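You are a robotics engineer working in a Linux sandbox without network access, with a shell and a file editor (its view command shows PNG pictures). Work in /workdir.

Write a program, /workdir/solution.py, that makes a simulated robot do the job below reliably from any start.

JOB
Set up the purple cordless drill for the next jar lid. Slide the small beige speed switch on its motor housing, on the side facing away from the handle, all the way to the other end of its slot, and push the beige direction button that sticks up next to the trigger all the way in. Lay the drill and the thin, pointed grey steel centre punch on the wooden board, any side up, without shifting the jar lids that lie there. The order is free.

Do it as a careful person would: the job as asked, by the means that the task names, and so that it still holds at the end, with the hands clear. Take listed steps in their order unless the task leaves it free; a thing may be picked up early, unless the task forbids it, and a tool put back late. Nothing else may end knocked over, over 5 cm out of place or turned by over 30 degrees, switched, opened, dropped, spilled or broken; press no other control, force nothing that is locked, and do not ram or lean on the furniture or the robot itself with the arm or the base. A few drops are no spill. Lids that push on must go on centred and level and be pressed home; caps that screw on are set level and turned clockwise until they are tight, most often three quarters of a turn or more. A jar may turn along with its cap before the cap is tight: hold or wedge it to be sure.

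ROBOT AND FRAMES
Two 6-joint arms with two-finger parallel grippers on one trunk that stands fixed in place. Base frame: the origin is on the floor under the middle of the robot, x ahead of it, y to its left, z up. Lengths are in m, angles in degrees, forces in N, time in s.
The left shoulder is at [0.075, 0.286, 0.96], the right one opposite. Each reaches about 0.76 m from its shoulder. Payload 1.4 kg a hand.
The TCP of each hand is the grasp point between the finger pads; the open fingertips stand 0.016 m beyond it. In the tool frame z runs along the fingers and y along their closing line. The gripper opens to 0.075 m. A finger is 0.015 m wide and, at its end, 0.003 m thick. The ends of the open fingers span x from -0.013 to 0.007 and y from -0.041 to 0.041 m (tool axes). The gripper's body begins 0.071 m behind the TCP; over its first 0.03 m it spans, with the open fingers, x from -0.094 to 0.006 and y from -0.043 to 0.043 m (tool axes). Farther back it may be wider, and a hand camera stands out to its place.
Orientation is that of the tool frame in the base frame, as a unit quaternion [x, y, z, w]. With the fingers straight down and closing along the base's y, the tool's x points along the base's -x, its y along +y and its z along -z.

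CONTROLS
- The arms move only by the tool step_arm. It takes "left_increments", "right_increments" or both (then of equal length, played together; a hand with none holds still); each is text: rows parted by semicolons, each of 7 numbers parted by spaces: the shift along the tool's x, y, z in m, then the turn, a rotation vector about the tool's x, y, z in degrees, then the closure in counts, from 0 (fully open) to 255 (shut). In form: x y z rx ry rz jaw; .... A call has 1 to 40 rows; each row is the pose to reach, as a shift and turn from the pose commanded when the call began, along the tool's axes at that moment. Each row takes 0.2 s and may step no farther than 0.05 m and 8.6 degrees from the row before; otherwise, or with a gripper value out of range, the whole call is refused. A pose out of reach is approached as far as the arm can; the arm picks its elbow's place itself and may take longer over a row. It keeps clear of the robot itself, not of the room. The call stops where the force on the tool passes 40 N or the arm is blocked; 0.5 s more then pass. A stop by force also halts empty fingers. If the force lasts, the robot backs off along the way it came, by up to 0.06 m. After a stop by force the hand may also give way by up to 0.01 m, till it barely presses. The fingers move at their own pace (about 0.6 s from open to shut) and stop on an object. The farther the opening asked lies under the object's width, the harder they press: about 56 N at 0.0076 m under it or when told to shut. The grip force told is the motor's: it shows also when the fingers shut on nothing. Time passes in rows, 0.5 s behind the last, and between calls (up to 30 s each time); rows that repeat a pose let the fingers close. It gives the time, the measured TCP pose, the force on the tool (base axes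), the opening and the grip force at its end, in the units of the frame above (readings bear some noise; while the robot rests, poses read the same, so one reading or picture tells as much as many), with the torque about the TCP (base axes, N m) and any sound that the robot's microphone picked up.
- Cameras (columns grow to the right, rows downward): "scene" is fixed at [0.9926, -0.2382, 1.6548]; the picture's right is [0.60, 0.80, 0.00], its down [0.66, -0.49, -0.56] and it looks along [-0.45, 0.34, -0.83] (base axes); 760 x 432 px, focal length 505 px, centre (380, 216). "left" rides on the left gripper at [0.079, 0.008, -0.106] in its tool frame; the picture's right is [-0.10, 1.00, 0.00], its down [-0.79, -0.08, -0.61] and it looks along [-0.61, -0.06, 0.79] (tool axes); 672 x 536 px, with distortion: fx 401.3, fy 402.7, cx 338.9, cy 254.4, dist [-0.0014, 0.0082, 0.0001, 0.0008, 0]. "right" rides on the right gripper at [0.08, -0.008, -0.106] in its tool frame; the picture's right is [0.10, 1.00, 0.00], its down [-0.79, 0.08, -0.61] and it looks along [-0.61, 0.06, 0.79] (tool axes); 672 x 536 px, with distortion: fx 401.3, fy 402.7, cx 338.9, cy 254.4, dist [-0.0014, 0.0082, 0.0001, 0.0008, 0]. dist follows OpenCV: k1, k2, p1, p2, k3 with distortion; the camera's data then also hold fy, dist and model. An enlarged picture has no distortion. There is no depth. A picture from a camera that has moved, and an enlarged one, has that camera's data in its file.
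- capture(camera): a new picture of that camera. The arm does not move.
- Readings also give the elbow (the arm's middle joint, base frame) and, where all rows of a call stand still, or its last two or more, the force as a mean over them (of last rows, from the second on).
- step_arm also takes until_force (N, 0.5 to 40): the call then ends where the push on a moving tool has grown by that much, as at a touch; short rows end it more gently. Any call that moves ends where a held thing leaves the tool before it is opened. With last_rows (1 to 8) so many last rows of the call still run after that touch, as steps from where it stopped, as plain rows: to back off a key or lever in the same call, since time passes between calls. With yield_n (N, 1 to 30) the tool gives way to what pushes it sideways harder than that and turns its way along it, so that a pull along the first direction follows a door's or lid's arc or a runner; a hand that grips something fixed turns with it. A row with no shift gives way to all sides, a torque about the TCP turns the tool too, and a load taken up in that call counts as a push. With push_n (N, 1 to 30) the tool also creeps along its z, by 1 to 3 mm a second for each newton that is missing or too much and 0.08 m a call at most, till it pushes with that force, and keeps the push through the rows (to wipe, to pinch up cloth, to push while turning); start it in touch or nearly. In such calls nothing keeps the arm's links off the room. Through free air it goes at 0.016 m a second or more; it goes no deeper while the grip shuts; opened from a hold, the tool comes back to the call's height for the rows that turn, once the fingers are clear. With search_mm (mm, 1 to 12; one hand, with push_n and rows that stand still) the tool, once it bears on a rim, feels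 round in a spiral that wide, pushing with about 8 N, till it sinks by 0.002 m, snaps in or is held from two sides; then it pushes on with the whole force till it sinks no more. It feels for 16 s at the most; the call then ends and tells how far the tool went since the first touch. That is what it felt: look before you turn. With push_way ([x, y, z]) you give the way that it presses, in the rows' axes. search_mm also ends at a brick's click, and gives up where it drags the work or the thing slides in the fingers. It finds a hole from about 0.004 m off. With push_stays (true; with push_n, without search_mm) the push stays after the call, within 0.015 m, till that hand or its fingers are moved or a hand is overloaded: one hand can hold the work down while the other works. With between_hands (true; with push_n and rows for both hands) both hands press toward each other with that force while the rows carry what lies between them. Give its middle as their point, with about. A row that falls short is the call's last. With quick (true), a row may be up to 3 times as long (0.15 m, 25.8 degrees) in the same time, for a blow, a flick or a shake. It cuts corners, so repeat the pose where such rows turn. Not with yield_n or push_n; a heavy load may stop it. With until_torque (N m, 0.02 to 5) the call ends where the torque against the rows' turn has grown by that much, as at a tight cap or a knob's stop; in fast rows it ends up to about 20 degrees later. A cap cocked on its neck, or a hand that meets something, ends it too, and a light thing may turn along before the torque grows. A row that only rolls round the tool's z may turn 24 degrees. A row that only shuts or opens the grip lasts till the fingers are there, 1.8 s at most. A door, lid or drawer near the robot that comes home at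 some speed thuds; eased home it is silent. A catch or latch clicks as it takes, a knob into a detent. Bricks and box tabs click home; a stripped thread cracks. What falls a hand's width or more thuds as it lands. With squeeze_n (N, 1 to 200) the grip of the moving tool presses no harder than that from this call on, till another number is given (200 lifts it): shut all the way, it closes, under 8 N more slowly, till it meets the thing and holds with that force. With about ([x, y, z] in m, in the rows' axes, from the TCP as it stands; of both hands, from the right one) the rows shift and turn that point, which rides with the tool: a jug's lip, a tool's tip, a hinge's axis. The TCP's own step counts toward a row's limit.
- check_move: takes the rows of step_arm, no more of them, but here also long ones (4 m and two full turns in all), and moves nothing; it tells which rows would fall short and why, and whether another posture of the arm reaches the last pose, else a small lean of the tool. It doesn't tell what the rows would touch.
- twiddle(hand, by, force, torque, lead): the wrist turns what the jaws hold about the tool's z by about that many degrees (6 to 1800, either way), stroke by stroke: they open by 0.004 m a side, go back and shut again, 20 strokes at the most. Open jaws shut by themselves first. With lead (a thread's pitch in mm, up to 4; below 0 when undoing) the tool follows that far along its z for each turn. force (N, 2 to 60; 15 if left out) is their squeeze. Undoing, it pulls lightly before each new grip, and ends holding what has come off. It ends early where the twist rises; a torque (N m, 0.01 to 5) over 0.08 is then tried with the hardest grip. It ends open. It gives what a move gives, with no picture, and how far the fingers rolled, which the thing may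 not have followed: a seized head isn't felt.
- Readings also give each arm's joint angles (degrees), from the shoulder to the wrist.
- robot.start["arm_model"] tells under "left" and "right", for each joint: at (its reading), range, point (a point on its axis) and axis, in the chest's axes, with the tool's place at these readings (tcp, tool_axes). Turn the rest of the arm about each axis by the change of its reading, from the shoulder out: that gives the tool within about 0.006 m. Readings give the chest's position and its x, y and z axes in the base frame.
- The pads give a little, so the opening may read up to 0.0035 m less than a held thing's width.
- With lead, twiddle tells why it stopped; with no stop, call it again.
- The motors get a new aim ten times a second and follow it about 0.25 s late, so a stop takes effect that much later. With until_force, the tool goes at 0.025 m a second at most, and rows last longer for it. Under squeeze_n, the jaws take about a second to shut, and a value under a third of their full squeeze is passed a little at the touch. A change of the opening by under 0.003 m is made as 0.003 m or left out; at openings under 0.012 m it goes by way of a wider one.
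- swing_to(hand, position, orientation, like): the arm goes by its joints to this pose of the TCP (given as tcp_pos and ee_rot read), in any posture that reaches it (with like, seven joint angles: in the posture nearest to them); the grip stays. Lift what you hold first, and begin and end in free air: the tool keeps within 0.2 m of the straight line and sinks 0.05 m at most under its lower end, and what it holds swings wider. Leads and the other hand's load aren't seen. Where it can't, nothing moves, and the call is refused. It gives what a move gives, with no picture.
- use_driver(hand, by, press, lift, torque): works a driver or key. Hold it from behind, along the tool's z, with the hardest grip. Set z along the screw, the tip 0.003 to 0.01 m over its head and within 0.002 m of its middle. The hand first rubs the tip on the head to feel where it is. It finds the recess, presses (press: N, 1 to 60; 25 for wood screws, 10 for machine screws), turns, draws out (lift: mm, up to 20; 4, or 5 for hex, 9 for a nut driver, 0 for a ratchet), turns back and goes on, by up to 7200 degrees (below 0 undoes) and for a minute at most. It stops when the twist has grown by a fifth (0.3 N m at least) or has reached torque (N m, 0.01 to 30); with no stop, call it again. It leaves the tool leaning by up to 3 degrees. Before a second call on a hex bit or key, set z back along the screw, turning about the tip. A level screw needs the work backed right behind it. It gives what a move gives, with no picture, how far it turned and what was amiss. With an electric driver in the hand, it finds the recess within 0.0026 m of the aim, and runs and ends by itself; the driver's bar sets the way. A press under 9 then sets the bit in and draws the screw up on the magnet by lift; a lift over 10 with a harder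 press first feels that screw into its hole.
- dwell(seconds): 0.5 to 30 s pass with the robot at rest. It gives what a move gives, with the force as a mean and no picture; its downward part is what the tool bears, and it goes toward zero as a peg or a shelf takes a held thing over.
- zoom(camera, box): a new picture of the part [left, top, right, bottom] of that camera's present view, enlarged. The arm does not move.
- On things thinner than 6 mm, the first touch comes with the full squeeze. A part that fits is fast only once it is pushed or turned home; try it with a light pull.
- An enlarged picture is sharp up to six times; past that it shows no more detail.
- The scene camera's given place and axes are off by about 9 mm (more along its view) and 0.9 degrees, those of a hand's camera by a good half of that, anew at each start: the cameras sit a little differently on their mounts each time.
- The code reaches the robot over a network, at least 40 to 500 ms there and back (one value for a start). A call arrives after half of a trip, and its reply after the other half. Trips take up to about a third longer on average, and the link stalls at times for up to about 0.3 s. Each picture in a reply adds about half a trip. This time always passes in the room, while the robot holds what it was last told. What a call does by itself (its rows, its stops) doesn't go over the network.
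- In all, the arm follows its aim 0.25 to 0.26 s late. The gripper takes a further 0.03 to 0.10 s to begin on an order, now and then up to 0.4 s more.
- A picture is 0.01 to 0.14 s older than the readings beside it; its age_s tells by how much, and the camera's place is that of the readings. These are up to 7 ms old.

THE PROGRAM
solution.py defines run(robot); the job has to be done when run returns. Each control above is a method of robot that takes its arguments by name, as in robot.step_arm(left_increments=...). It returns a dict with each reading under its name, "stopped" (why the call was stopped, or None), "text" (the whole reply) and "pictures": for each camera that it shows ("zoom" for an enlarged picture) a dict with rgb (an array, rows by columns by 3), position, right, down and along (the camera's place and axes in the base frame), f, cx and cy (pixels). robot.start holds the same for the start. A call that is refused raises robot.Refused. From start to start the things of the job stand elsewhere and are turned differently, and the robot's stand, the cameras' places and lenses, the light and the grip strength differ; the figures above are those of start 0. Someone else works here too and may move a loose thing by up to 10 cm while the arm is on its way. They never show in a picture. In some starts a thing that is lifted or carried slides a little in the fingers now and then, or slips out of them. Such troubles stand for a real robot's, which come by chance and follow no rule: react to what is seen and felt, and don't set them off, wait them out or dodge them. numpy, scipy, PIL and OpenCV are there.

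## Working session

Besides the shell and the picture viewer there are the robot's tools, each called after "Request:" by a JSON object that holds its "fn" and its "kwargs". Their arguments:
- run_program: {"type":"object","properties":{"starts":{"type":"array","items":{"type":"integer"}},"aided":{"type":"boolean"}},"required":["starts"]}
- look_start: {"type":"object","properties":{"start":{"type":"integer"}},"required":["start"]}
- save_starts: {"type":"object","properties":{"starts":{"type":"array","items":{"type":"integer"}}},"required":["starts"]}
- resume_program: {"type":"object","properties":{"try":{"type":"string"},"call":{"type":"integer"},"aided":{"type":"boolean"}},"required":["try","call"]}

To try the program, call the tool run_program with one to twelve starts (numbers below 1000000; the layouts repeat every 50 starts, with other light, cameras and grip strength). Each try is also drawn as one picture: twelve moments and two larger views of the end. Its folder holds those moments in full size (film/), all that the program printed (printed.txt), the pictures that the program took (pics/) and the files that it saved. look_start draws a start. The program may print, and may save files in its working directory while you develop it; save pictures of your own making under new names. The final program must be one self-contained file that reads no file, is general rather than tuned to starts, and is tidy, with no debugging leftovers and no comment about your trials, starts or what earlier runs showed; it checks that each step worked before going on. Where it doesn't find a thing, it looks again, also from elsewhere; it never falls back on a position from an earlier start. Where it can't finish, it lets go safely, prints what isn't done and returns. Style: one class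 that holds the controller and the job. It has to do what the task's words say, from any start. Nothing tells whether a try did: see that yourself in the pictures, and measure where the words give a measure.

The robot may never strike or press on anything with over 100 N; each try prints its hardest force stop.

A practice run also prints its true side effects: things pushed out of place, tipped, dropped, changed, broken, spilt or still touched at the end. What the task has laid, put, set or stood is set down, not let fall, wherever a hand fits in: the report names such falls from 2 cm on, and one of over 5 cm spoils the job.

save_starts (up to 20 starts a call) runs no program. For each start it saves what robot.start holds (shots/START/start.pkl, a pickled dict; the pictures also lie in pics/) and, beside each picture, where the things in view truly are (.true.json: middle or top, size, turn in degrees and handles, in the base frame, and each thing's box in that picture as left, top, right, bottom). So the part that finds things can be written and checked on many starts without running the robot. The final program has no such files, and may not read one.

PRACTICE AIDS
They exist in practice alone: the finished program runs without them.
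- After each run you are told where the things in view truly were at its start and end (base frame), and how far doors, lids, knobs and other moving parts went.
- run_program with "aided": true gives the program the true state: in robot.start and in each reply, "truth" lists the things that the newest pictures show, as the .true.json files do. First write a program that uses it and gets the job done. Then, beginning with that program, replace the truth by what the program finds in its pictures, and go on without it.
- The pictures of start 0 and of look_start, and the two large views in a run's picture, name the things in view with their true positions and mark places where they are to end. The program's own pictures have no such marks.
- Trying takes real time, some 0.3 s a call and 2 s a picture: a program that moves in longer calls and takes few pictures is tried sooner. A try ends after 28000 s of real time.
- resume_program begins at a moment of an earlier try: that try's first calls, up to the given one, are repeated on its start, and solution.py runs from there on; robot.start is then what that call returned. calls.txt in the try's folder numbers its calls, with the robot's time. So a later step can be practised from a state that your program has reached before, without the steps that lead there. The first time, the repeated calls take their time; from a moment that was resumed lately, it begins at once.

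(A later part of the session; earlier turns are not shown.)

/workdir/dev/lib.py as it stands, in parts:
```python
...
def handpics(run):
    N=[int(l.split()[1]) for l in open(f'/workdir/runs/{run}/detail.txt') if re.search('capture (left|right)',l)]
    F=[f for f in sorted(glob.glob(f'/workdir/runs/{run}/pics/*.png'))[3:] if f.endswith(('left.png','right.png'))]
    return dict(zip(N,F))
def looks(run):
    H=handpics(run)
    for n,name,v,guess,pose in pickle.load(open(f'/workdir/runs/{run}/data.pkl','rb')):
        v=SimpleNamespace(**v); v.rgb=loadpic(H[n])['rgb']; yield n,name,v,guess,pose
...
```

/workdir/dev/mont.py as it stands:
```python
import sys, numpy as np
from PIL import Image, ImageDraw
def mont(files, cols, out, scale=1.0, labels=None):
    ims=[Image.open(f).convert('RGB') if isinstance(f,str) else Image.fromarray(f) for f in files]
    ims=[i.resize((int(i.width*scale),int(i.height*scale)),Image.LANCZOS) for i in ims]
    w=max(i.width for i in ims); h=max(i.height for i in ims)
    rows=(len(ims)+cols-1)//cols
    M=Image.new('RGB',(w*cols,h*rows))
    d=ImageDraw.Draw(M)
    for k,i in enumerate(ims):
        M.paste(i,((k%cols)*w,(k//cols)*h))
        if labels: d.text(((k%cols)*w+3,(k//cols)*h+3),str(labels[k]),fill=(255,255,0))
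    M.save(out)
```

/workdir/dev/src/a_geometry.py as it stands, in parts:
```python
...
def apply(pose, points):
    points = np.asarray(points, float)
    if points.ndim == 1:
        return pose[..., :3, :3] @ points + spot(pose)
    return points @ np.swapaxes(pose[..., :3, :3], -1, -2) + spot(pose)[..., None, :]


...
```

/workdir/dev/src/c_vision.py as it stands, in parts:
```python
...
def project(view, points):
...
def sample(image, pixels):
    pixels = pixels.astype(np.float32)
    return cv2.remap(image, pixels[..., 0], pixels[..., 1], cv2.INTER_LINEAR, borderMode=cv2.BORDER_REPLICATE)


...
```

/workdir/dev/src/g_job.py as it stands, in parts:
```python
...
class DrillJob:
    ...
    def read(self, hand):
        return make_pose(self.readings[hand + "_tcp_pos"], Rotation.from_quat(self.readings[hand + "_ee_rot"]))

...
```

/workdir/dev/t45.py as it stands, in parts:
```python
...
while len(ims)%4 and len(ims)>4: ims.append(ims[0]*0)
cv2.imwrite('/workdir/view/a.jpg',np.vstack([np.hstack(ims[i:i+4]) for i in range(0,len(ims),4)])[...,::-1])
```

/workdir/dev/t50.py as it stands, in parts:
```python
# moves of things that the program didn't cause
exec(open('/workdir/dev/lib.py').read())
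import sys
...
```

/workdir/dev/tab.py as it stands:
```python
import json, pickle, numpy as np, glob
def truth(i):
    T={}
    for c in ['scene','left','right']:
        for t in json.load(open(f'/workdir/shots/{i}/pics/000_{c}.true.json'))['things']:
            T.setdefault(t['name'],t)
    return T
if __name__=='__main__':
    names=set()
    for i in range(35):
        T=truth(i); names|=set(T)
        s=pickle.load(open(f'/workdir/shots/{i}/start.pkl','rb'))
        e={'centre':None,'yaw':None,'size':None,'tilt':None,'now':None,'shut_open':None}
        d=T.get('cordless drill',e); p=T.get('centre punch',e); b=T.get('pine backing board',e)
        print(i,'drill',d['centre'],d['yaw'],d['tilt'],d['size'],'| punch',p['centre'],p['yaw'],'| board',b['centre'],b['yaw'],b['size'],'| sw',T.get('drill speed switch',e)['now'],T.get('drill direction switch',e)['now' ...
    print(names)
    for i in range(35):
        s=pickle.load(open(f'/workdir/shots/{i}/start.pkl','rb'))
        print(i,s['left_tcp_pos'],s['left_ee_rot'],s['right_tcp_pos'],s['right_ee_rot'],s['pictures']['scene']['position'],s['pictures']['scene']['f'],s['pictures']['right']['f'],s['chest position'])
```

Request:
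{"fn": "run_program", "kwargs": {"starts": [68,70,72,74,77,78,79,80,81,83]}}

```text
start 68: the program ran to its end; ended at 410 s after 231 calls; force stops 0; side effects: none; picture: runs/027_start68/film.png
truly, at the start (base frame, m): drill speed switch middle [0.563, -0.249, 0.793], slid to 0.0 (shut 0.0, open 0.009); drill direction switch middle [0.611, -0.212, 0.797], slid to 0.004 (shut -0.004, open 0.004); cordless drill middle [0.637, -0.195, 0.793], turned 135.0 degrees; backing board top [0.571, 0.16, 0.793], turned 60.0 degrees; centre punch middle [0.363, -0.046, 0.765], turned 123.0 degrees; pine backing board middle [0.595, 0.203, 0.776], turned 60.0 degrees; chalk marker middle [0.318, 0.363, 0.768], turned -41.0 degrees; tall chalkboard sticker middle [0.234, 0.39, 0.761], turned -49.0 degrees; marker cap middle [0.352, 0.401, 0.768], turned -41.0 degrees; drill chuck middle [0.525, -0.169, 0.793], turned to -0.0 degrees (shut 0.0, open 360.0); oval chalkboard sticker middle [0.186, 0.426, 0.761], turned -49.0 degrees; sticker card middle [0.262, 0.453, 0.76], turned -49.0 degrees; oval chalkboard sticker middle [0.222, 0.457, 0.761], turned -49.0 degrees; long chalkboard sticker middle [0.276, 0.464, 0.761], turned -49.0 degrees
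truly, at the end (base frame, m): drill speed switch middle [0.62, 0.066, 0.826], slid to 0.009 (shut 0.0, open 0.009); drill direction switch middle [0.581, 0.112, 0.822], slid to -0.004 (shut -0.004, open 0.004); cordless drill middle [0.568, 0.139, 0.826], turned -141.0 degrees; centre punch middle [0.468, 0.116, 0.798], turned 131.0 degrees; pine backing board middle [0.595, 0.203, 0.776], turned 60.0 degrees; binder cover middle [0.105, 0.644, 0.792], turned to -0.0 degrees (shut 0.0, open 100.0); oval chalkboard sticker middle [0.222, 0.457, 0.761], turned -49.0 degrees; oval chalkboard sticker middle [0.186, 0.426, 0.761], turned -49.0 degrees; punched card page middle [0.11, 0.641, 0.764], turned -39.0 degrees; ring binder middle [0.106, 0.643, 0.774], turned -39.0 degrees; sticker card middle [0.262, 0.453, 0.76], turned -49.0 degrees; square chalkboard sticker middle [0.289, 0.516, 0.761], turned -49.0 degrees; long chalkboard sticker middle [0.276, 0.464, 0.761], turned -49.0 degrees; tall chalkboard sticker middle [0.234, 0.39, 0.761], turned -49.0 degrees; oval chalkboard sticker middle [0.327, 0.47, 0.761], turned -49.0 degrees; chalk marker middle [0.318, 0.363, 0.768], turned -41.0 degrees
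truly, parts that move: drill speed switch slides from 0 (shut) to 9 (open) mm: 0 at the start, 0 to 9 on the way, 9 at the end; drill direction switch slides from -4 (shut) to 4 (open) mm: 4 at the start, -4 to 4 on the way, -4 at the end; drill chuck turns from 0 (shut) to 360 (open) degrees: -0 at the start, -0.1 to -0 on the way, -0.1 at the end; binder cover turns from 0 (shut) to 100 (open) degrees: -0 at the start, -0 to -0 on the way, -0 at the end; drill trigger slides from 0 (shut) to 7 (open) mm: -0 at the start, -0 to -0 on the way, -0 at the end; clippers handle turns from 0 (shut) to 20 (open) degrees: 20 at the start, 20 to 20 on the way, 20 at the end
[10]punch l0 c8 [48]drill r-102 c9 [82]press [135]Trouble: the direction button didn't go in. [144]press [160]slide [203]drill l78 c6 [231]The job is done. cpu 54

start 70: the program ran to its end; ended at 331 s after 166 calls; force stops 0; side effects: none; picture: runs/027_start70/film.png
truly, at the start (base frame, m): drill speed switch middle [0.563, -0.249, 0.793], slid to 0.0 (shut 0.0, open 0.009); drill direction switch middle [0.611, -0.212, 0.797], slid to 0.004 (shut -0.004, open 0.004); cordless drill middle [0.637, -0.195, 0.793], turned 135.0 degrees; backing board top [0.683, 0.262, 0.793], turned -136.0 degrees; centre punch middle [0.308, 0.128, 0.765], turned 64.0 degrees; pine backing board middle [0.647, 0.227, 0.776], turned -136.0 degrees; screw band middle [0.577, 0.073, 0.801], turned -61.0 degrees; pilot-holed jar lid middle [0.577, 0.073, 0.796], turned -61.0 degrees; chalk marker middle [0.318, 0.363, 0.768], turned -41.0 degrees; screw band middle [0.572, 0.211, 0.801], turned -75.0 degrees; drilled jar lid middle [0.572, 0.211, 0.796], turned -75.0 degrees; drill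 chuck middle [0.525, -0.169, 0.793], turned to -0.0 degrees (shut 0.0, open 360.0); tall chalkboard sticker middle [0.234, 0.39, 0.761], turned -49.0 degrees; marker cap middle [0.352, 0.401, 0.768], turned -41.0 degrees
truly, at the end (base frame, m): drill direction switch middle [0.732, 0.341, 0.822], slid to -0.004 (shut -0.004, open 0.004); cordless drill middle [0.703, 0.346, 0.826], turned -89.0 degrees; backing board top [0.683, 0.262, 0.793], turned -136.0 degrees; centre punch middle [0.651, 0.251, 0.798], turned 167.0 degrees; pine backing board middle [0.647, 0.227, 0.776], turned -136.0 degrees; binder cover middle [0.105, 0.644, 0.792], turned to -0.0 degrees (shut 0.0, open 100.0); oval chalkboard sticker middle [0.222, 0.457, 0.761], turned -49.0 degrees; oval chalkboard sticker middle [0.186, 0.426, 0.761], turned -49.0 degrees; punched card page middle [0.11, 0.641, 0.764], turned -39.0 degrees; ring binder middle [0.106, 0.643, 0.774], turned -39.0 degrees; sticker card middle [0.262, 0.453, 0.76], turned -49.0 degrees; square chalkboard sticker middle [0.289, 0.516, 0.761], turned -49.0 degrees; long chalkboard sticker middle [0.276, 0.464, 0.761], turned -49.0 degrees; tall chalkboard sticker middle [0.234, 0.39, 0.761], turned -49.0 degrees; binder spine middle [0.037, 0.699, 0.776], turned to -0.0 degrees (shut 0.0, open 88.0); oval chalkboard sticker middle [0.327, 0.47, 0.761], turned -49.0 degrees
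truly, parts that move: drill speed switch slides from 0 (shut) to 9 (open) mm: 0 at the start, 0 to 9 on the way, 9 at the end; drill direction switch slides from -4 (shut) to 4 (open) mm: 4 at the start, -4 to 4 on the way, -4 at the end; drill chuck turns from 0 (shut) to 360 (open) degrees: -0 at the start, -0.1 to -0 on the way, -0.1 at the end; binder cover turns from 0 (shut) to 100 (open) degrees: -0 at the start, -0 to -0 on the way, -0 at the end; binder spine turns from 0 (shut) to 88 (open) degrees: -0 at the start, -0 to -0 on the way, -0 at the end; drill trigger slides from 0 (shut) to 7 (open) mm: -0 at the start, -0 to -0 on the way, -0 at the end; clippers handle turns from 0 (shut) to 20 (open) degrees: 20 at the start, 20 to 20 on the way, 20 at the end
[11]punch l0 c10 [45]drill r-102 c10 [72]press [97]slide [140]drill l78 c10 [166]The job is done. cpu 44

start 72: the program ran to its end; ended at 353 s after 206 calls; force stops 0; side effects: none; picture: runs/027_start72/film.png
truly, at the start (base frame, m): drill speed switch middle [0.598, -0.214, 0.793], slid to 0.0 (shut 0.0, open 0.009); drill direction switch middle [0.647, -0.176, 0.797], slid to 0.004 (shut -0.004, open 0.004); cordless drill middle [0.672, -0.16, 0.793], turned 135.0 degrees; backing board top [0.566, 0.269, 0.793], turned -45.0 degrees; centre punch middle [0.411, -0.014, 0.765], turned 25.0 degrees; pine backing board middle [0.602, 0.234, 0.776], turned -45.0 degrees; drill chuck middle [0.56, -0.134, 0.793], turned to -0.0 degrees (shut 0.0, open 360.0); drill trigger middle [0.648, -0.151, 0.793], slid to -0.0 (shut 0.0, open 0.007); chalk marker middle [0.354, 0.398, 0.768], turned -41.0 degrees; screw band middle [0.619, 0.159, 0.801], turned 16.0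 degrees; drilled jar lid middle [0.619, 0.159, 0.796], turned 16.0 degrees; tall chalkboard sticker middle [0.269, 0.425, 0.761], turned -49.0 degrees; marker cap middle [0.387, 0.437, 0.768], turned -41.0 degrees
truly, at the end (base frame, m): drill speed switch middle [0.567, 0.386, 0.826], slid to 0.009 (shut 0.0, open 0.009); cordless drill middle [0.525, 0.307, 0.826], turned -25.0 degrees; backing board top [0.566, 0.269, 0.793], turned -45.0 degrees; centre punch middle [0.606, 0.245, 0.798], turned 13.0 degrees; pine backing board middle [0.602, 0.234, 0.776], turned -45.0 degrees; binder cover middle [0.141, 0.679, 0.792], turned to -0.0 degrees (shut 0.0, open 100.0); oval chalkboard sticker middle [0.221, 0.461, 0.761], turned -49.0 degrees; oval chalkboard sticker middle [0.257, 0.492, 0.761], turned -49.0 degrees; punched card page middle [0.145, 0.676, 0.764], turned -39.0 degrees; ring binder middle [0.141, 0.679, 0.774], turned -39.0 degrees; sticker card middle [0.297, 0.488, 0.76], turned -49.0 degrees; tall chalkboard sticker middle [0.269, 0.425, 0.761], turned -49.0 degrees; long chalkboard sticker middle [0.312, 0.5, 0.761], turned -49.0 degrees; square chalkboard sticker middle [0.324, 0.551, 0.761], turned -49.0 degrees; oval chalkboard sticker middle [0.362, 0.506, 0.761], turned -49.0 degrees; chalk marker middle [0.354, 0.398, 0.768], turned -41.0 degrees
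truly, parts that move: drill speed switch slides from 0 (shut) to 9 (open) mm: 0 at the start, 0 to 9 on the way, 9 at the end; drill direction switch slides from -4 (shut) to 4 (open) mm: 4 at the start, -4 to 4 on the way, -4 at the end; drill chuck turns from 0 (shut) to 360 (open) degrees: -0 at the start, -0.1 to -0 on the way, -0.1 at the end; drill trigger slides from 0 (shut) to 7 (open) mm: -0 at the start, -0 to -0 on the way, -0 at the end; binder cover turns from 0 (shut) to 100 (open) degrees: -0 at the start, -0 to -0 on the way, -0 at the end
[9]punch l180 c8 [46]drill r180 c6 [81]drill r-102 c9 [108]press [136]slide [180]drill l78 c8 [206]The job is done. cpu 54

start 74: the program ran to its end; ended at 302 s after 181 calls; force stops 0; side effects: none; picture: runs/027_start74/film.png
truly, at the start (base frame, m): cordless drill middle [0.637, -0.195, 0.793], turned 135.0 degrees; backing board top [0.521, 0.224, 0.793], turned -17.0 degrees; centre punch middle [0.319, -0.017, 0.765], turned 96.0 degrees; pine backing board middle [0.569, 0.21, 0.776], turned -17.0 degrees; chalk marker middle [0.318, 0.363, 0.768], turned -41.0 degrees; drill chuck middle [0.525, -0.169, 0.793], turned to -0.0 degrees (shut 0.0, open 360.0); tall chalkboard sticker middle [0.234, 0.39, 0.761], turned -49.0 degrees; screw band middle [0.62, 0.153, 0.801], turned 44.0 degrees; drilled jar lid middle [0.62, 0.153, 0.796], turned 44.0 degrees; marker cap middle [0.352, 0.401, 0.768], turned -41.0 degrees; oval chalkboard sticker middle [0.186, 0.426, 0.761], turned -49.0 degrees
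truly, at the end (base frame, m): drill speed switch middle [0.558, 0.203, 0.826], slid to 0.009 (shut 0.0, open 0.009); cordless drill middle [0.499, 0.271, 0.826], turned -136.0 degrees; centre punch middle [0.414, 0.205, 0.798], turned -108.0 degrees; pine backing board middle [0.569, 0.21, 0.776], turned -17.0 degrees; binder cover middle [0.105, 0.644, 0.792], turned to -0.0 degrees (shut 0.0, open 100.0); oval chalkboard sticker middle [0.222, 0.457, 0.761], turned -49.0 degrees; oval chalkboard sticker middle [0.186, 0.426, 0.761], turned -49.0 degrees; punched card page middle [0.11, 0.641, 0.764], turned -39.0 degrees; sticker card middle [0.262, 0.453, 0.76], turned -49.0 degrees; long chalkboard sticker middle [0.276, 0.464, 0.761], turned -49.0 degrees; square chalkboard sticker middle [0.289, 0.516, 0.761], turned -49.0 degrees; ring binder middle [0.106, 0.643, 0.774], turned -39.0 degrees; tall chalkboard sticker middle [0.234, 0.39, 0.761], turned -49.0 degrees; oval chalkboard sticker middle [0.327, 0.47, 0.761], turned -49.0 degrees; chalk marker middle [0.318, 0.363, 0.768], turned -41.0 degrees; chalk marker middle [0.379, 0.605, 0.768], turned -122.0 degrees
truly, parts that move: drill chuck turns from 0 (shut) to 360 (open) degrees: -0 at the start, -0.2 to -0 on the way, -0.2 at the end; binder cover turns from 0 (shut) to 100 (open) degrees: -0 at the start, -0 to -0 on the way, -0 at the end; drill trigger slides from 0 (shut) to 7 (open) mm: -0 at the start, -0 to -0 on the way, -0 at the end; drill speed switch slides from 0 (shut) to 9 (open) mm: 0 at the start, 0 to 9 on the way, 9 at the end; drill direction switch slides from -4 (shut) to 4 (open) mm: 4 at the start, -4 to 4 on the way, -4 at the end; clippers handle turns from 0 (shut)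 to 20 (open) degrees: 20 at the start, 20 to 20 on the way, 20 at the end; binder spine turns from 0 (shut) to 88 (open) degrees: -0 at the start, -0 to -0 on the way, -0 at the end
[11]punch l0 c7 [48]drill r-102 c9 [78]press [102]slide [145]drill l78 c7 [181]The job is done. cpu 43

start 77: the program ran to its end; ended at 419 s after 215 calls; force stops 0; side effects: none; picture: runs/027_start77/film.png
truly, at the start (base frame, m): drill direction switch middle [0.647, -0.176, 0.797], slid to 0.004 (shut -0.004, open 0.004); cordless drill middle [0.672, -0.16, 0.793], turned 135.0 degrees; backing board top [0.656, 0.275, 0.793], turned -47.0 degrees; centre punch middle [0.505, 0.063, 0.765], turned -35.0 degrees; pine backing board middle [0.69, 0.239, 0.776], turned -47.0 degrees; chalk marker middle [0.354, 0.398, 0.768], turned -41.0 degrees; drill chuck middle [0.56, -0.134, 0.793], turned to -0.0 degrees (shut 0.0, open 360.0); tall chalkboard sticker middle [0.269, 0.425, 0.761], turned -49.0 degrees; marker cap middle [0.387, 0.437, 0.768], turned -41.0 degrees; oval chalkboard sticker middle [0.221, 0.461, 0.761], turned -49.0 degrees
truly, at the end (base frame, m): drill direction switch middle [0.542, 0.298, 0.822], slid to -0.004 (shut -0.004, open 0.004); cordless drill middle [0.567, 0.314, 0.826], turned 133.0 degrees; backing board top [0.656, 0.275, 0.793], turned -47.0 degrees; centre punch middle [0.656, 0.265, 0.798], turned 32.0 degrees; pine backing board middle [0.69, 0.239, 0.776], turned -47.0 degrees; binder cover middle [0.141, 0.679, 0.792], turned to -0.0 degrees (shut 0.0, open 100.0); oval chalkboard sticker middle [0.221, 0.461, 0.761], turned -49.0 degrees; oval chalkboard sticker middle [0.257, 0.492, 0.761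], turned -49.0 degrees; punched card page middle [0.145, 0.676, 0.764], turned -39.0 degrees; ring binder middle [0.141, 0.679, 0.774], turned -39.0 degrees; sticker card middle [0.297, 0.488, 0.76], turned -49.0 degrees; tall chalkboard sticker middle [0.269, 0.425, 0.761], turned -49.0 degrees; long chalkboard sticker middle [0.312, 0.5, 0.761], turned -49.0 degrees; square chalkboard sticker middle [0.324, 0.551, 0.761], turned -49.0 degrees; oval chalkboard sticker middle [0.362, 0.506, 0.761], turned -49.0 degrees; chalk marker middle [0.354, 0.398, 0.768], turned -41.0 degrees
truly, parts that move: drill direction switch slides from -4 (shut) to 4 (open) mm: 4 at the start, -4 to 4 on the way, -4 at the end; drill chuck turns from 0 (shut) to 360 (open) degrees: -0 at the start, -0.3 to -0 on the way, -0.3 at the end; binder cover turns from 0 (shut) to 100 (open) degrees: -0 at the start, -0 to -0 on the way, -0 at the end; drill speed switch slides from 0 (shut) to 9 (open) mm: 0 at the start, 0 to 9 on the way, 9 at the end; drill trigger slides from 0 (shut) to 7 (open) mm: -0 at the start, -0 to -0 on the way, -0 at the end; clippers handle turns from 0 (shut) to 20 (open) degrees: 20 at the start, 20 to 20 on the way, 20 at the end; binder spine turns from 0 (shut) to 88 (open) degrees: -0 at the start, -0 to -0 on the way, -0 at the end; binder rings turns from 0 (shut) to 35 (open) degrees: -0 at the start, -0 to -0 on the way, -0 at the end
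[9]punch l180 c10 [44]drill r180 c7 [74]drill r-102 c7 [99]press [138]slide [189]drill l-102 c8 [215]The job is done. cpu 64

start 78: the program ran to its end; ended at 444 s after 198 calls; force stops 0; side effects: none; picture: runs/027_start78/film.png
truly, at the start (base frame, m): drill direction switch middle [0.647, -0.247, 0.797], slid to 0.004 (shut -0.004, open 0.004); cordless drill middle [0.672, -0.23, 0.793], turned 135.0 degrees; backing board top [0.585, 0.251, 0.793], turned -138.0 degrees; centre punch middle [0.316, 0.016, 0.765], turned -44.0 degrees; pine backing board middle [0.548, 0.217, 0.776], turned -138.0 degrees; screw band middle [0.474, 0.065, 0.801], turned -63.0 degrees; pilot-holed jar lid middle [0.474, 0.065, 0.796], turned -63.0 degrees; screw band middle [0.472, 0.203, 0.801], turned -77.0 degrees; drilled jar lid middle [0.472, 0.203, 0.796], turned -77.0 degrees; chalk marker middle [0.354, 0.328, 0.768], turned -41.0 degrees; tall chalkboard sticker middle [0.269, 0.354, 0.761], turned -49.0 degrees; marker cap middle [0.387, 0.366, 0.768], turned -41.0 degrees; oval chalkboard sticker middle [0.221, 0.39, 0.761], turned -49.0 degrees; sticker card middle [0.297, 0.417, 0.76], turned -49.0 degrees; oval chalkboard sticker middle [0.257, 0.422, 0.761], turned -49.0 degrees; long chalkboard sticker middle [0.312, 0.429, 0.761], turned -49.0 degrees
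truly, at the end (base frame, m): drill speed switch middle [0.708, 0.251, 0.826], slid to 0.009 (shut 0.0, open 0.009); drill direction switch middle [0.653, 0.277, 0.822], slid to -0.004 (shut -0.004, open 0.004); cordless drill middle [0.629, 0.295, 0.826], turned -116.0 degrees; backing board top [0.585, 0.251, 0.793], turned -138.0 degrees; centre punch middle [0.53, 0.235, 0.798], turned -47.0 degrees; pine backing board middle [0.548, 0.217, 0.776], turned -138.0 degrees; binder cover middle [0.14, 0.609, 0.792], turned to -0.0 degrees (shut 0.0, open 100.0); punched card page middle [0.145, 0.605, 0.764], turned -39.0 degrees; ring binder middle [0.141, 0.608, 0.774], turned -39.0 degrees; oval chalkboard sticker middle [0.257, 0.422, 0.761], turned -49.0 degrees; oval chalkboard sticker middle [0.221, 0.39, 0.761], turned -49.0 degrees; square chalkboard sticker middle [0.324, 0.481, 0.761], turned -49.0 degrees; sticker card middle [0.297, 0.417, 0.76], turned -49.0 degrees; long chalkboard sticker middle [0.312, 0.429, 0.761], turned -49.0 degrees; tall chalkboard sticker middle [0.269, 0.354, 0.761], turned -49.0 degrees; oval chalkboard sticker middle [0.362, 0.435, 0.761], turned -49.0 degrees
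truly, parts that move: drill direction switch slides from -4 (shut) to 4 (open) mm: 4 at the start, -4 to 4 on the way, -4 at the end; binder cover turns from 0 (shut) to 100 (open) degrees: -0 at the start, -0 to -0 on the way, -0 at the end; drill chuck turns from 0 (shut) to 360 (open) degrees: -0 at the start, -0 to -0 on the way, -0 at the end; drill speed switch slides from 0 (shut) to 9 (open) mm: 0 at the start, 0 to 9 on the way, 9 at the end; drill trigger slides from 0 (shut) to 7 (open) mm: -0 at the start, -0 to -0 on the way, -0 at the end
[9]punch l180 c8 [47]drill r180 c6 [75]drill r-102 c8 [100]press [125]slide [170]drill l78 c8 [198]The job is done. cpu 102

start 79: the program ran to its end; ended at 386 s after 197 calls; force stops 0; side effects: none; picture: runs/027_start79/film.png
truly, at the start (base frame, m): drill direction switch middle [0.647, -0.176, 0.797], slid to 0.004 (shut -0.004, open 0.004); cordless drill middle [0.672, -0.16, 0.793], turned 135.0 degrees; backing board top [0.566, 0.269, 0.793], turned -45.0 degrees; centre punch middle [0.44, 0.136, 0.765], turned 157.0 degrees; pine backing board middle [0.602, 0.234, 0.776], turned -45.0 degrees; chalk marker middle [0.354, 0.398, 0.768], turned -41.0 degrees; drill chuck middle [0.56, -0.134, 0.793], turned to -0.0 degrees (shut 0.0, open 360.0); screw band middle [0.619, 0.159, 0.801], turned 16.0 degrees; drilled jar lid middle [0.619, 0.159, 0.796], turned 16.0 degrees; tall chalkboard sticker middle [0.269, 0.425, 0.761], turned -49.0 degrees; marker cap middle [0.387, 0.437, 0.768], turned -41.0 degrees
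truly, at the end (base frame, m): drill direction switch middle [0.542, 0.339, 0.822], slid to -0.004 (shut -0.004, open 0.004); cordless drill middle [0.521, 0.317, 0.826], turned -31.0 degrees; backing board top [0.566, 0.269, 0.793], turned -45.0 degrees; centre punch middle [0.622, 0.241, 0.798], turned -170.0 degrees; pine backing board middle [0.602, 0.234, 0.776], turned -45.0 degrees; binder cover middle [0.141, 0.679, 0.792], turned to -0.0 degrees (shut 0.0, open 100.0); oval chalkboard sticker middle [0.221, 0.461, 0.761], turned -49.0 degrees; oval chalkboard sticker middle [0.257, 0.492, 0.761], turned -49.0 degrees; punched card page middle [0.145, 0.676, 0.764], turned -39.0 degrees; ring binder middle [0.141, 0.679, 0.774], turned -39.0 degrees; sticker card middle [0.297, 0.488, 0.76], turned -49.0 degrees; tall chalkboard sticker middle [0.269, 0.425, 0.761], turned -49.0 degrees; long chalkboard sticker middle [0.312, 0.5, 0.761], turned -49.0 degrees; square chalkboard sticker middle [0.324, 0.551, 0.761], turned -49.0 degrees; oval chalkboard sticker middle [0.362, 0.506, 0.761], turned -49.0 degrees; chalk marker middle [0.354, 0.398, 0.768], turned -41.0 degrees
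truly, parts that move: drill direction switch slides from -4 (shut) to 4 (open) mm: 4 at the start, -4 to 4 on the way, -4 at the end; drill chuck turns from 0 (shut) to 360 (open) degrees: -0 at the start, -0.2 to -0 on the way, -0.2 at the end; binder cover turns from 0 (shut) to 100 (open) degrees: -0 at the start, -0 to -0 on the way, -0 at the end; drill speed switch slides from 0 (shut) to 9 (open) mm: 0 at the start, 0 to 9 on the way, 9 at the end; drill trigger slides from 0 (shut) to 7 (open) mm: -0 at the start, -0 to -0 on the way, -0 at the end
[9]punch l0 c8 [45]drill r180 c6 [74]drill r-102 c9 [101]press [127]slide [172]drill l78 c8 [197]The job is done. cpu 68

start 80: the program ran to its end; ended at 340 s after 178 calls; force stops 0; side effects: none; picture: runs/027_start80/film.png
truly, at the start (base frame, m): drill speed switch middle [0.563, -0.249, 0.793], slid to 0.0 (shut 0.0, open 0.009); cordless drill middle [0.637, -0.195, 0.793], turned 135.0 degrees; backing board top [0.58, 0.21, 0.793], turned 16.0 degrees; centre punch middle [0.35, 0.063, 0.765], turned -58.0 degrees; pine backing board middle [0.628, 0.224, 0.776], turned 16.0 degrees; chalk marker middle [0.318, 0.363, 0.768], turned -41.0 degrees; tall chalkboard sticker middle [0.234, 0.39, 0.761], turned -49.0 degrees; drill chuck middle [0.525, -0.169, 0.793], turned to -0.0 degrees (shut 0.0, open 360.0); marker cap middle [0.351, 0.401, 0.768], turned -41.0 degrees; oval chalkboard sticker middle [0.186, 0.426, 0.761], turned -49.0 degrees
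truly, at the end (base frame, m): drill speed switch middle [0.55, 0.103, 0.826], slid to 0.009 (shut 0.0, open 0.009); cordless drill middle [0.506, 0.182, 0.826], turned -148.0 degrees; backing board top [0.58, 0.21, 0.793], turned 16.0 degrees; centre punch middle [0.624, 0.281, 0.798], turned 12.0 degrees; pine backing board middle [0.628, 0.224, 0.776], turned 16.0 degrees; binder cover middle [0.105, 0.644, 0.792], turned to -0.0 degrees (shut 0.0, open 100.0); punched card page middle [0.109, 0.641, 0.764], turned -39.0 degrees; oval chalkboard sticker middle [0.222, 0.457, 0.761], turned -49.0 degrees; oval chalkboard sticker middle [0.186, 0.426, 0.761], turned -49.0 degrees; ring binder middle [0.106, 0.644, 0.774], turned -39.0 degrees; sticker card middle [0.261, 0.453, 0.76], turned -49.0 degrees; square chalkboard sticker middle [0.289, 0.516, 0.761], turned -49.0 degrees; long chalkboard sticker middle [0.276, 0.464, 0.761], turned -49.0 degrees; tall chalkboard sticker middle [0.234, 0.39, 0.761], turned -49.0 degrees; oval chalkboard sticker middle [0.327, 0.47, 0.761], turned -49.0 degrees; chalk marker middle [0.379, 0.605, 0.768], turned -122.0 degrees
truly, parts that move: drill speed switch slides from 0 (shut) to 9 (open) mm: 0 at the start, 0 to 9 on the way, 9 at the end; drill chuck turns from 0 (shut) to 360 (open) degrees: -0 at the start, -0.1 to -0 on the way, -0.1 at the end; binder cover turns from 0 (shut) to 100 (open) degrees: -0 at the start, -0 to -0 on the way, -0 at the end; drill trigger slides from 0 (shut) to 7 (open) mm: -0 at the start, -0 to -0 on the way, -0 at the end; drill direction switch slides from -4 (shut) to 4 (open) mm: 4 at the start, -4 to 4 on the way, -4 at the end; clippers handle turns from 0 (shut) to 20 (open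) degrees: 20 at the start, 20 to 20 on the way, 20 at the end
[9]punch l180 c8 [54]drill r-102 c9 [80]press [105]slide [151]drill l78 c6 [178]The job is done. cpu 67

start 81: the program ran to its end; ended at 372 s after 172 calls; force stops 0; side effects: none; picture: runs/027_start81/film.png
truly, at the start (base frame, m): drill speed switch middle [0.563, -0.249, 0.793], slid to 0.0 (shut 0.0, open 0.009); drill direction switch middle [0.611, -0.212, 0.797], slid to 0.004 (shut -0.004, open 0.004); cordless drill middle [0.637, -0.195, 0.793], turned 135.0 degrees; backing board top [0.615, 0.247, 0.793], turned -148.0 degrees; centre punch middle [0.267, 0.099, 0.765], turned 125.0 degrees; pine backing board middle [0.573, 0.22, 0.776], turned -148.0 degrees; screw band middle [0.473, 0.083, 0.801], turned -73.0 degrees; pilot-holed jar lid middle [0.473, 0.083, 0.796], turned -73.0 degrees; screw band middle [0.496, 0.219, 0.801], turned -87.0 degrees; drilled jar lid middle [0.496, 0.219, 0.796], turned -87.0 degrees; drill chuck middle [0.525, -0.169, 0.793], turned to -0.0 degrees (shut 0.0, open 360.0); chalk marker middle [0.318, 0.363, 0.768], turned -41.0 degrees; drill trigger middle [0.612, -0.187, 0.793], slid to -0.0 (shut 0.0, open 0.007); marker cap middle [0.352, 0.401, 0.768], turned -41.0 degrees; tall chalkboard sticker middle [0.234, 0.39, 0.761], turned -49.0 degrees; oval chalkboard sticker middle [0.186, 0.426, 0.761], turned -49.0 degrees
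truly, at the end (base frame, m): drill speed switch middle [0.722, 0.245, 0.826], slid to 0.009 (shut 0.0, open 0.009); cordless drill middle [0.642, 0.288, 0.826], turned -116.0 degrees; backing board top [0.615, 0.247, 0.793], turned -148.0 degrees; centre punch middle [0.573, 0.18, 0.798], turned -110.0 degrees; pine backing board middle [0.573, 0.219, 0.776], turned -148.0 degrees; binder cover middle [0.105, 0.644, 0.792], turned to -0.0 degrees (shut 0.0, open 100.0); oval chalkboard sticker middle [0.222, 0.457, 0.761], turned -49.0 degrees; oval chalkboard sticker middle [0.186, 0.426, 0.761], turned -49.0 degrees; punched card page middle [0.11, 0.641, 0.764], turned -39.0 degrees; sticker card middle [0.262, 0.453, 0.76], turned -49.0 degrees; ring binder middle [0.106, 0.643, 0.774], turned -39.0 degrees; long chalkboard sticker middle [0.276, 0.464, 0.761], turned -49.0 degrees; square chalkboard sticker middle [0.289, 0.516, 0.761], turned -49.0 degrees; tall chalkboard sticker middle [0.234, 0.39, 0.761], turned -49.0 degrees; oval chalkboard sticker middle [0.327, 0.47, 0.761], turned -49.0 degrees; chalk marker middle [0.318, 0.363, 0.768], turned -41.0 degrees
truly, parts that move: drill speed switch slides from 0 (shut) to 9 (open) mm: 0 at the start, 0 to 9 on the way, 9 at the end; drill direction switch slides from -4 (shut) to 4 (open) mm: 4 at the start, -4 to 4 on the way, -4 at the end; drill chuck turns from 0 (shut) to 360 (open) degrees: -0 at the start, -0.1 to -0 on the way, -0.1 at the end; drill trigger slides from 0 (shut) to 7 (open) mm: -0 at the start, -0 to -0 on the way, -0 at the end; binder cover turns from 0 (shut) to 100 (open) degrees: -0 at the start, -0 to -0 on the way, -0 at the end; clippers handle turns from 0 (shut) to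 20 (open) degrees: 20 at the start, 20 to 20 on the way, 20 at the end
[10]punch l0 c8 [45]drill r-102 c10 [73]press [96]slide [146]drill l78 c7 [172]The job is done. cpu 41

start 83: the program ran to its end; ended at 293 s after 164 calls; force stops 0; side effects: none; picture: runs/027_start83/film.png
truly, at the start (base frame, m): drill speed switch middle [0.527, -0.213, 0.793], slid to 0.0 (shut 0.0, open 0.009); cordless drill middle [0.601, -0.16, 0.793], turned 135.0 degrees; backing board top [0.536, 0.293, 0.793], turned -97.0 degrees; centre punch middle [0.265, 0.051, 0.765], turned 49.0 degrees; pine backing board middle [0.531, 0.243, 0.776], turned -97.0 degrees; screw band middle [0.483, 0.183, 0.801], turned -36.0 degrees; drilled jar lid middle [0.483, 0.183, 0.796], turned -36.0 degrees; screw band middle [0.574, 0.079, 0.801], turned -22.0 degrees; pilot-holed jar lid middle [0.574, 0.079, 0.796], turned -22.0 degrees; chalk marker middle [0.283, 0.398, 0.768], turned -41.0 degrees; drill chuck middle [0.489, -0.134, 0.793], turned to -0.0 degrees (shut 0.0, open 360.0); marker cap middle [0.316, 0.437, 0.768], turned -41.0 degrees; tall chalkboard sticker middle [0.198, 0.425, 0.761], turned -49.0 degrees; oval chalkboard sticker middle [0.15, 0.461, 0.761], turned -49.0 degrees; sticker card middle [0.226, 0.488, 0.76], turned -49.0 degrees; drill trigger middle [0.577, -0.151, 0.793], slid to -0.0 (shut 0.0, open 0.007)
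truly, at the end (base frame, m): drill direction switch middle [0.574, 0.344, 0.822], slid to -0.004 (shut -0.004, open 0.004); cordless drill middle [0.544, 0.344, 0.826], turned -79.0 degrees; backing board top [0.536, 0.293, 0.793], turned -97.0 degrees; centre punch middle [0.552, 0.225, 0.798], turned 105.0 degrees; pine backing board middle [0.531, 0.243, 0.776], turned -97.0 degrees; oval chalkboard sticker middle [0.186, 0.492, 0.761], turned -49.0 degrees; oval chalkboard sticker middle [0.15, 0.461, 0.761], turned -49.0 degrees; sticker card middle [0.226, 0.488, 0.76], turned -49.0 degrees; long chalkboard sticker middle [0.241, 0.5, 0.761], turned -49.0 degrees; binder cover middle [0.07, 0.679, 0.792], turned to -0.0 degrees (shut 0.0, open 100.0); square chalkboard sticker middle [0.253, 0.551, 0.761], turned -49.0 degrees; tall chalkboard sticker middle [0.198, 0.425, 0.761], turned -49.0 degrees; oval chalkboard sticker middle [0.292, 0.506, 0.761], turned -49.0 degrees; punched card page middle [0.074, 0.676, 0.764], turned -39.0 degrees; ring binder middle [0.07, 0.679, 0.774], turned -39.0 degrees; chalk marker middle [0.283, 0.398, 0.768], turned -41.0 degrees
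truly, parts that move: drill speed switch slides from 0 (shut) to 9 (open) mm: 0 at the start, 0 to 9 on the way, 9 at the end; drill chuck turns from 0 (shut) to 360 (open) degrees: -0 at the start, -0.1 to -0 on the way, -0.1 at the end; drill trigger slides from 0 (shut) to 7 (open) mm: -0 at the start, -0 to -0 on the way, -0 at the end; binder cover turns from 0 (shut) to 100 (open) degrees: -0 at the start, -0 to -0 on the way, -0 at the end; drill direction switch slides from -4 (shut) to 4 (open) mm: 4 at the start, -4 to 4 on the way, -4 at the end
[9]punch l180 c7 [43]drill r-102 c8 [71]press [96]slide [137]drill l78 c7 [164]The job is done. cpu 40
```

```bash
cd /workdir; cp -r dev/src dev/bak/src_ctx7b; for r in runs/026_* runs/027_*; do echo -n "${r:14}:" $(grep 'button area' $r/detail.txt | awk '{print $3}' | uniq) " | "; done; echo; awk '/^== press/{p=1} p{print} /^== slide/{exit}' runs/027_start68/detail.txt | grep -v 'capture\|swing\|travel' | awk '/fit|area|==/ || /F \[[^]]*, [12][0-9]\.[0-9]\]/' | cut -c1-130
```

```text
50: 104 9  | 52: 78 8  | 55: 82 8  | 56: 72 4  | 58: 100 9  | 59: 81 8  | 60: 104 8  | 62: 66 6  | 64: 78 8  | 65: 86 8  | 66: 104 8  | 67: 85 8  | 68: 108 21 20 9  | 70: 79 7  | 72: 66 6  | 74: 79 8  | 77: 94 93 7  | 78: 94 10  | 79: 72 6  | 80: 65 6  | 81: 105 9  | 83: 87 9  | 
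== press
  fit drill q 0.58 seen 0.87 moved [ 4 -8 -1] [-1.2 -0.2  1.1] at [340  23 792]
  fit drill q 0.60 seen 0.73 moved [0 0 0] [-0.1  0.2  0.2] at [339  26 793]
  button area 108
  fit drill q 0.61 seen 0.62 moved [0 0 0] [-0.1  0.2 -0. ] at [340  26 793]
  # 95 l at [353  -5 827] err [ 22 -16  33] [-6  3  0] F [1.1, -2.2, 12.6] w 0.0   
  fit drill q 0.62 seen 0.71 moved [0 0 1] [-0.   0.  -0.1] at [340  25 793]
  button area 21
  fit drill q 0.63 seen 0.62 moved [-1  0  0] [ 0.1 -0.1 -0.1] at [339  25 793]
  # 106 l at [347  -1 825] err [ 28 -18  46] [-8  5  0] F [-0.2, 0.5, 19.4] w 0.0   
  fit drill q 0.60 seen 0.73 moved [0 0 0] [-0.   0.1 -0. ] at [339  25 793]
  button area 21
  fit drill q 0.63 seen 0.62 moved [1 1 0] [-0.1 -0.   0.2] at [341  26 793]
  # 119 l at [348   2 823] err [ 39 -23  59] [-10   6   1] F [-1.1, 1.7, 24.6] w 0.0   
  fit drill q 0.62 seen 0.74 moved [0 0 0] [ 0.  0. -0.] at [340  26 793]
  button area 20
  fit drill q 0.63 seen 0.62 moved [0 0 0] [-0.  -0.1 -0. ] at [340  26 793]
  # 131 l at [348  -1 819] err [ 51 -33  68] [-12   8   1] F [-1.6, 0.8, 25.6] w 0.0   
  fit drill q 0.62 seen 0.71 moved [0 0 0] [ 0.1  0.  -0.1] at [340  25 794]
  button area 20
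== Trouble: the direction button didn't go in.
== press
  fit drill q 0.57 seen 0.67 moved [ 6 -2 -2] [ 0.9  0.9 -0.5] at [342  29 791]
  fit drill q 0.52 seen 0.60 moved [1 0 1] [ 0.1 -0.  -0.3] at [345  26 792]
  button area 9
  button area 9
== slide
```

```bash
cd /workdir/dev; cat > t51.py <<'E'
exec(open('/workdir/dev/lib.py').read())
import sys
tiles=[]
for a in sys.argv[1:]:
    run=a.split(':')[0]; L=open(f'/workdir/runs/{run}/detail.txt').read().split('\n'); want={}
    for i,l in enumerate(L):
        if 'capture' in l: n=int(l.split()[1])
        if 'button area' in l: want[n]=l.split()[-1]
    got=[(n,v,pose) for n,name,v,g,pose in looks(run) if n in want]
    for n,v,pose in got[:2]+(got[-1:] if len(got)>2 else []):
        x,y=np.meshgrid(np.arange(-10,22,.16),np.arange(8,40,.16)); px=project(v,apply(pose,np.dstack([x,y,np.full_like(x,21.5)])/1000))
        im=(255*(sample(v.rgb,px)/255.)**.6).astype(np.uint8); f=lambda x,y:(int((x+10)/.16),int((y-8)/.16))
        cv2.rectangle(im,f(1.1,25.3),f(11.7,32.4),(0,255,0),1); cv2.putText(im,run[-2:]+' '+want[n],(3,14),0,.5,(255,255,0)); tiles.append(im)
while len(tiles)%7: tiles.append(tiles[0]*0)
cv2.imwrite('/workdir/view/a.jpg',np.vstack([np.hstack(tiles[i:i+7]) for i in range(0,len(tiles),7)])[...,::-1])
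E
python3 t51.py 027_start68 027_start77 027_start78 027_start72 026_start56 027_start81; awk '/^== press/{p=1} p{print} /^== slide/{exit}' ../runs/027_start77/detail.txt | grep -v 'capture\|swing\|travel' | cut -c1-110 | sed -n 8,24p
```

```text
  button area 94
  # 107 l at [377  17 854] err [ 0 -1  1] [0 0 0] F [-0.1, -0.1, 0.6] w 0.0   
  fit drill q 0.62 seen 0.56 moved [1 1 0] [-0.1  0.   0.2] at [386  -8 793]
  # 109 l at [377  20 840] err [-1  0  0] [0 0 0] F [-0.6, -0.3, 2.2] w 0.0   
  # 110 l at [378  23 836] err [-1  3 -3] [1 0 0] F [-5.3, 4.6, 1.1] w 0.0   
  # 111 l at [378  22 837] err [ 0  2 -3] [0 0 0] F [1.3, -2.9, -0.6] w 0.0   
  # 112 l at [378  21 838] err [ 0  2 -2] [0 0 0] F [-2.3, 1.7, -1.3] w 0.0   
  # 113 l at [379  14 826] err [ 24 -18  33] [-6  4  0] F [2.5, -3.1, 10.9] w 0.0   
  # 114 l at [380  15 834] err [ 1 -4 -6] [0 0 0] F [1.0, -1.2, -2.6] w 0.0   
  # 115 l at [378  17 876] err [ 0 -3 -4] [0 0 0] F [0.6, -0.2, -2.3] w 0.0   
  # 116 l at [380  17 883] err [ 1 -2  4] [0 0 0] F [3.2, -3.6, -0.7] w 0.0   
  fit drill q 0.56 seen 0.65 moved [-1 -1  0] [ 0.1 -0.1 -0.2] at [385  -8 793]
  button area 93
  # 118 l at [378  18 862] err [ 1 -1 10] [-1  0  0] F [3.2, -3.6, 0.4] w 0.0   
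  # 119 l at [377  20 853] err [0 1 1] [0 0 0] F [-2.4, 3.5, 1.2] w 0.0   
  fit drill q 0.64 seen 0.57 moved [0 0 0] [-0.   0.3  0.1] at [385  -9 793]
  # 121 l at [377  19 839] err [ 0  0 -1] [0 0 0] F [-0.5, 1.5, 2.0] w 0.0   
```

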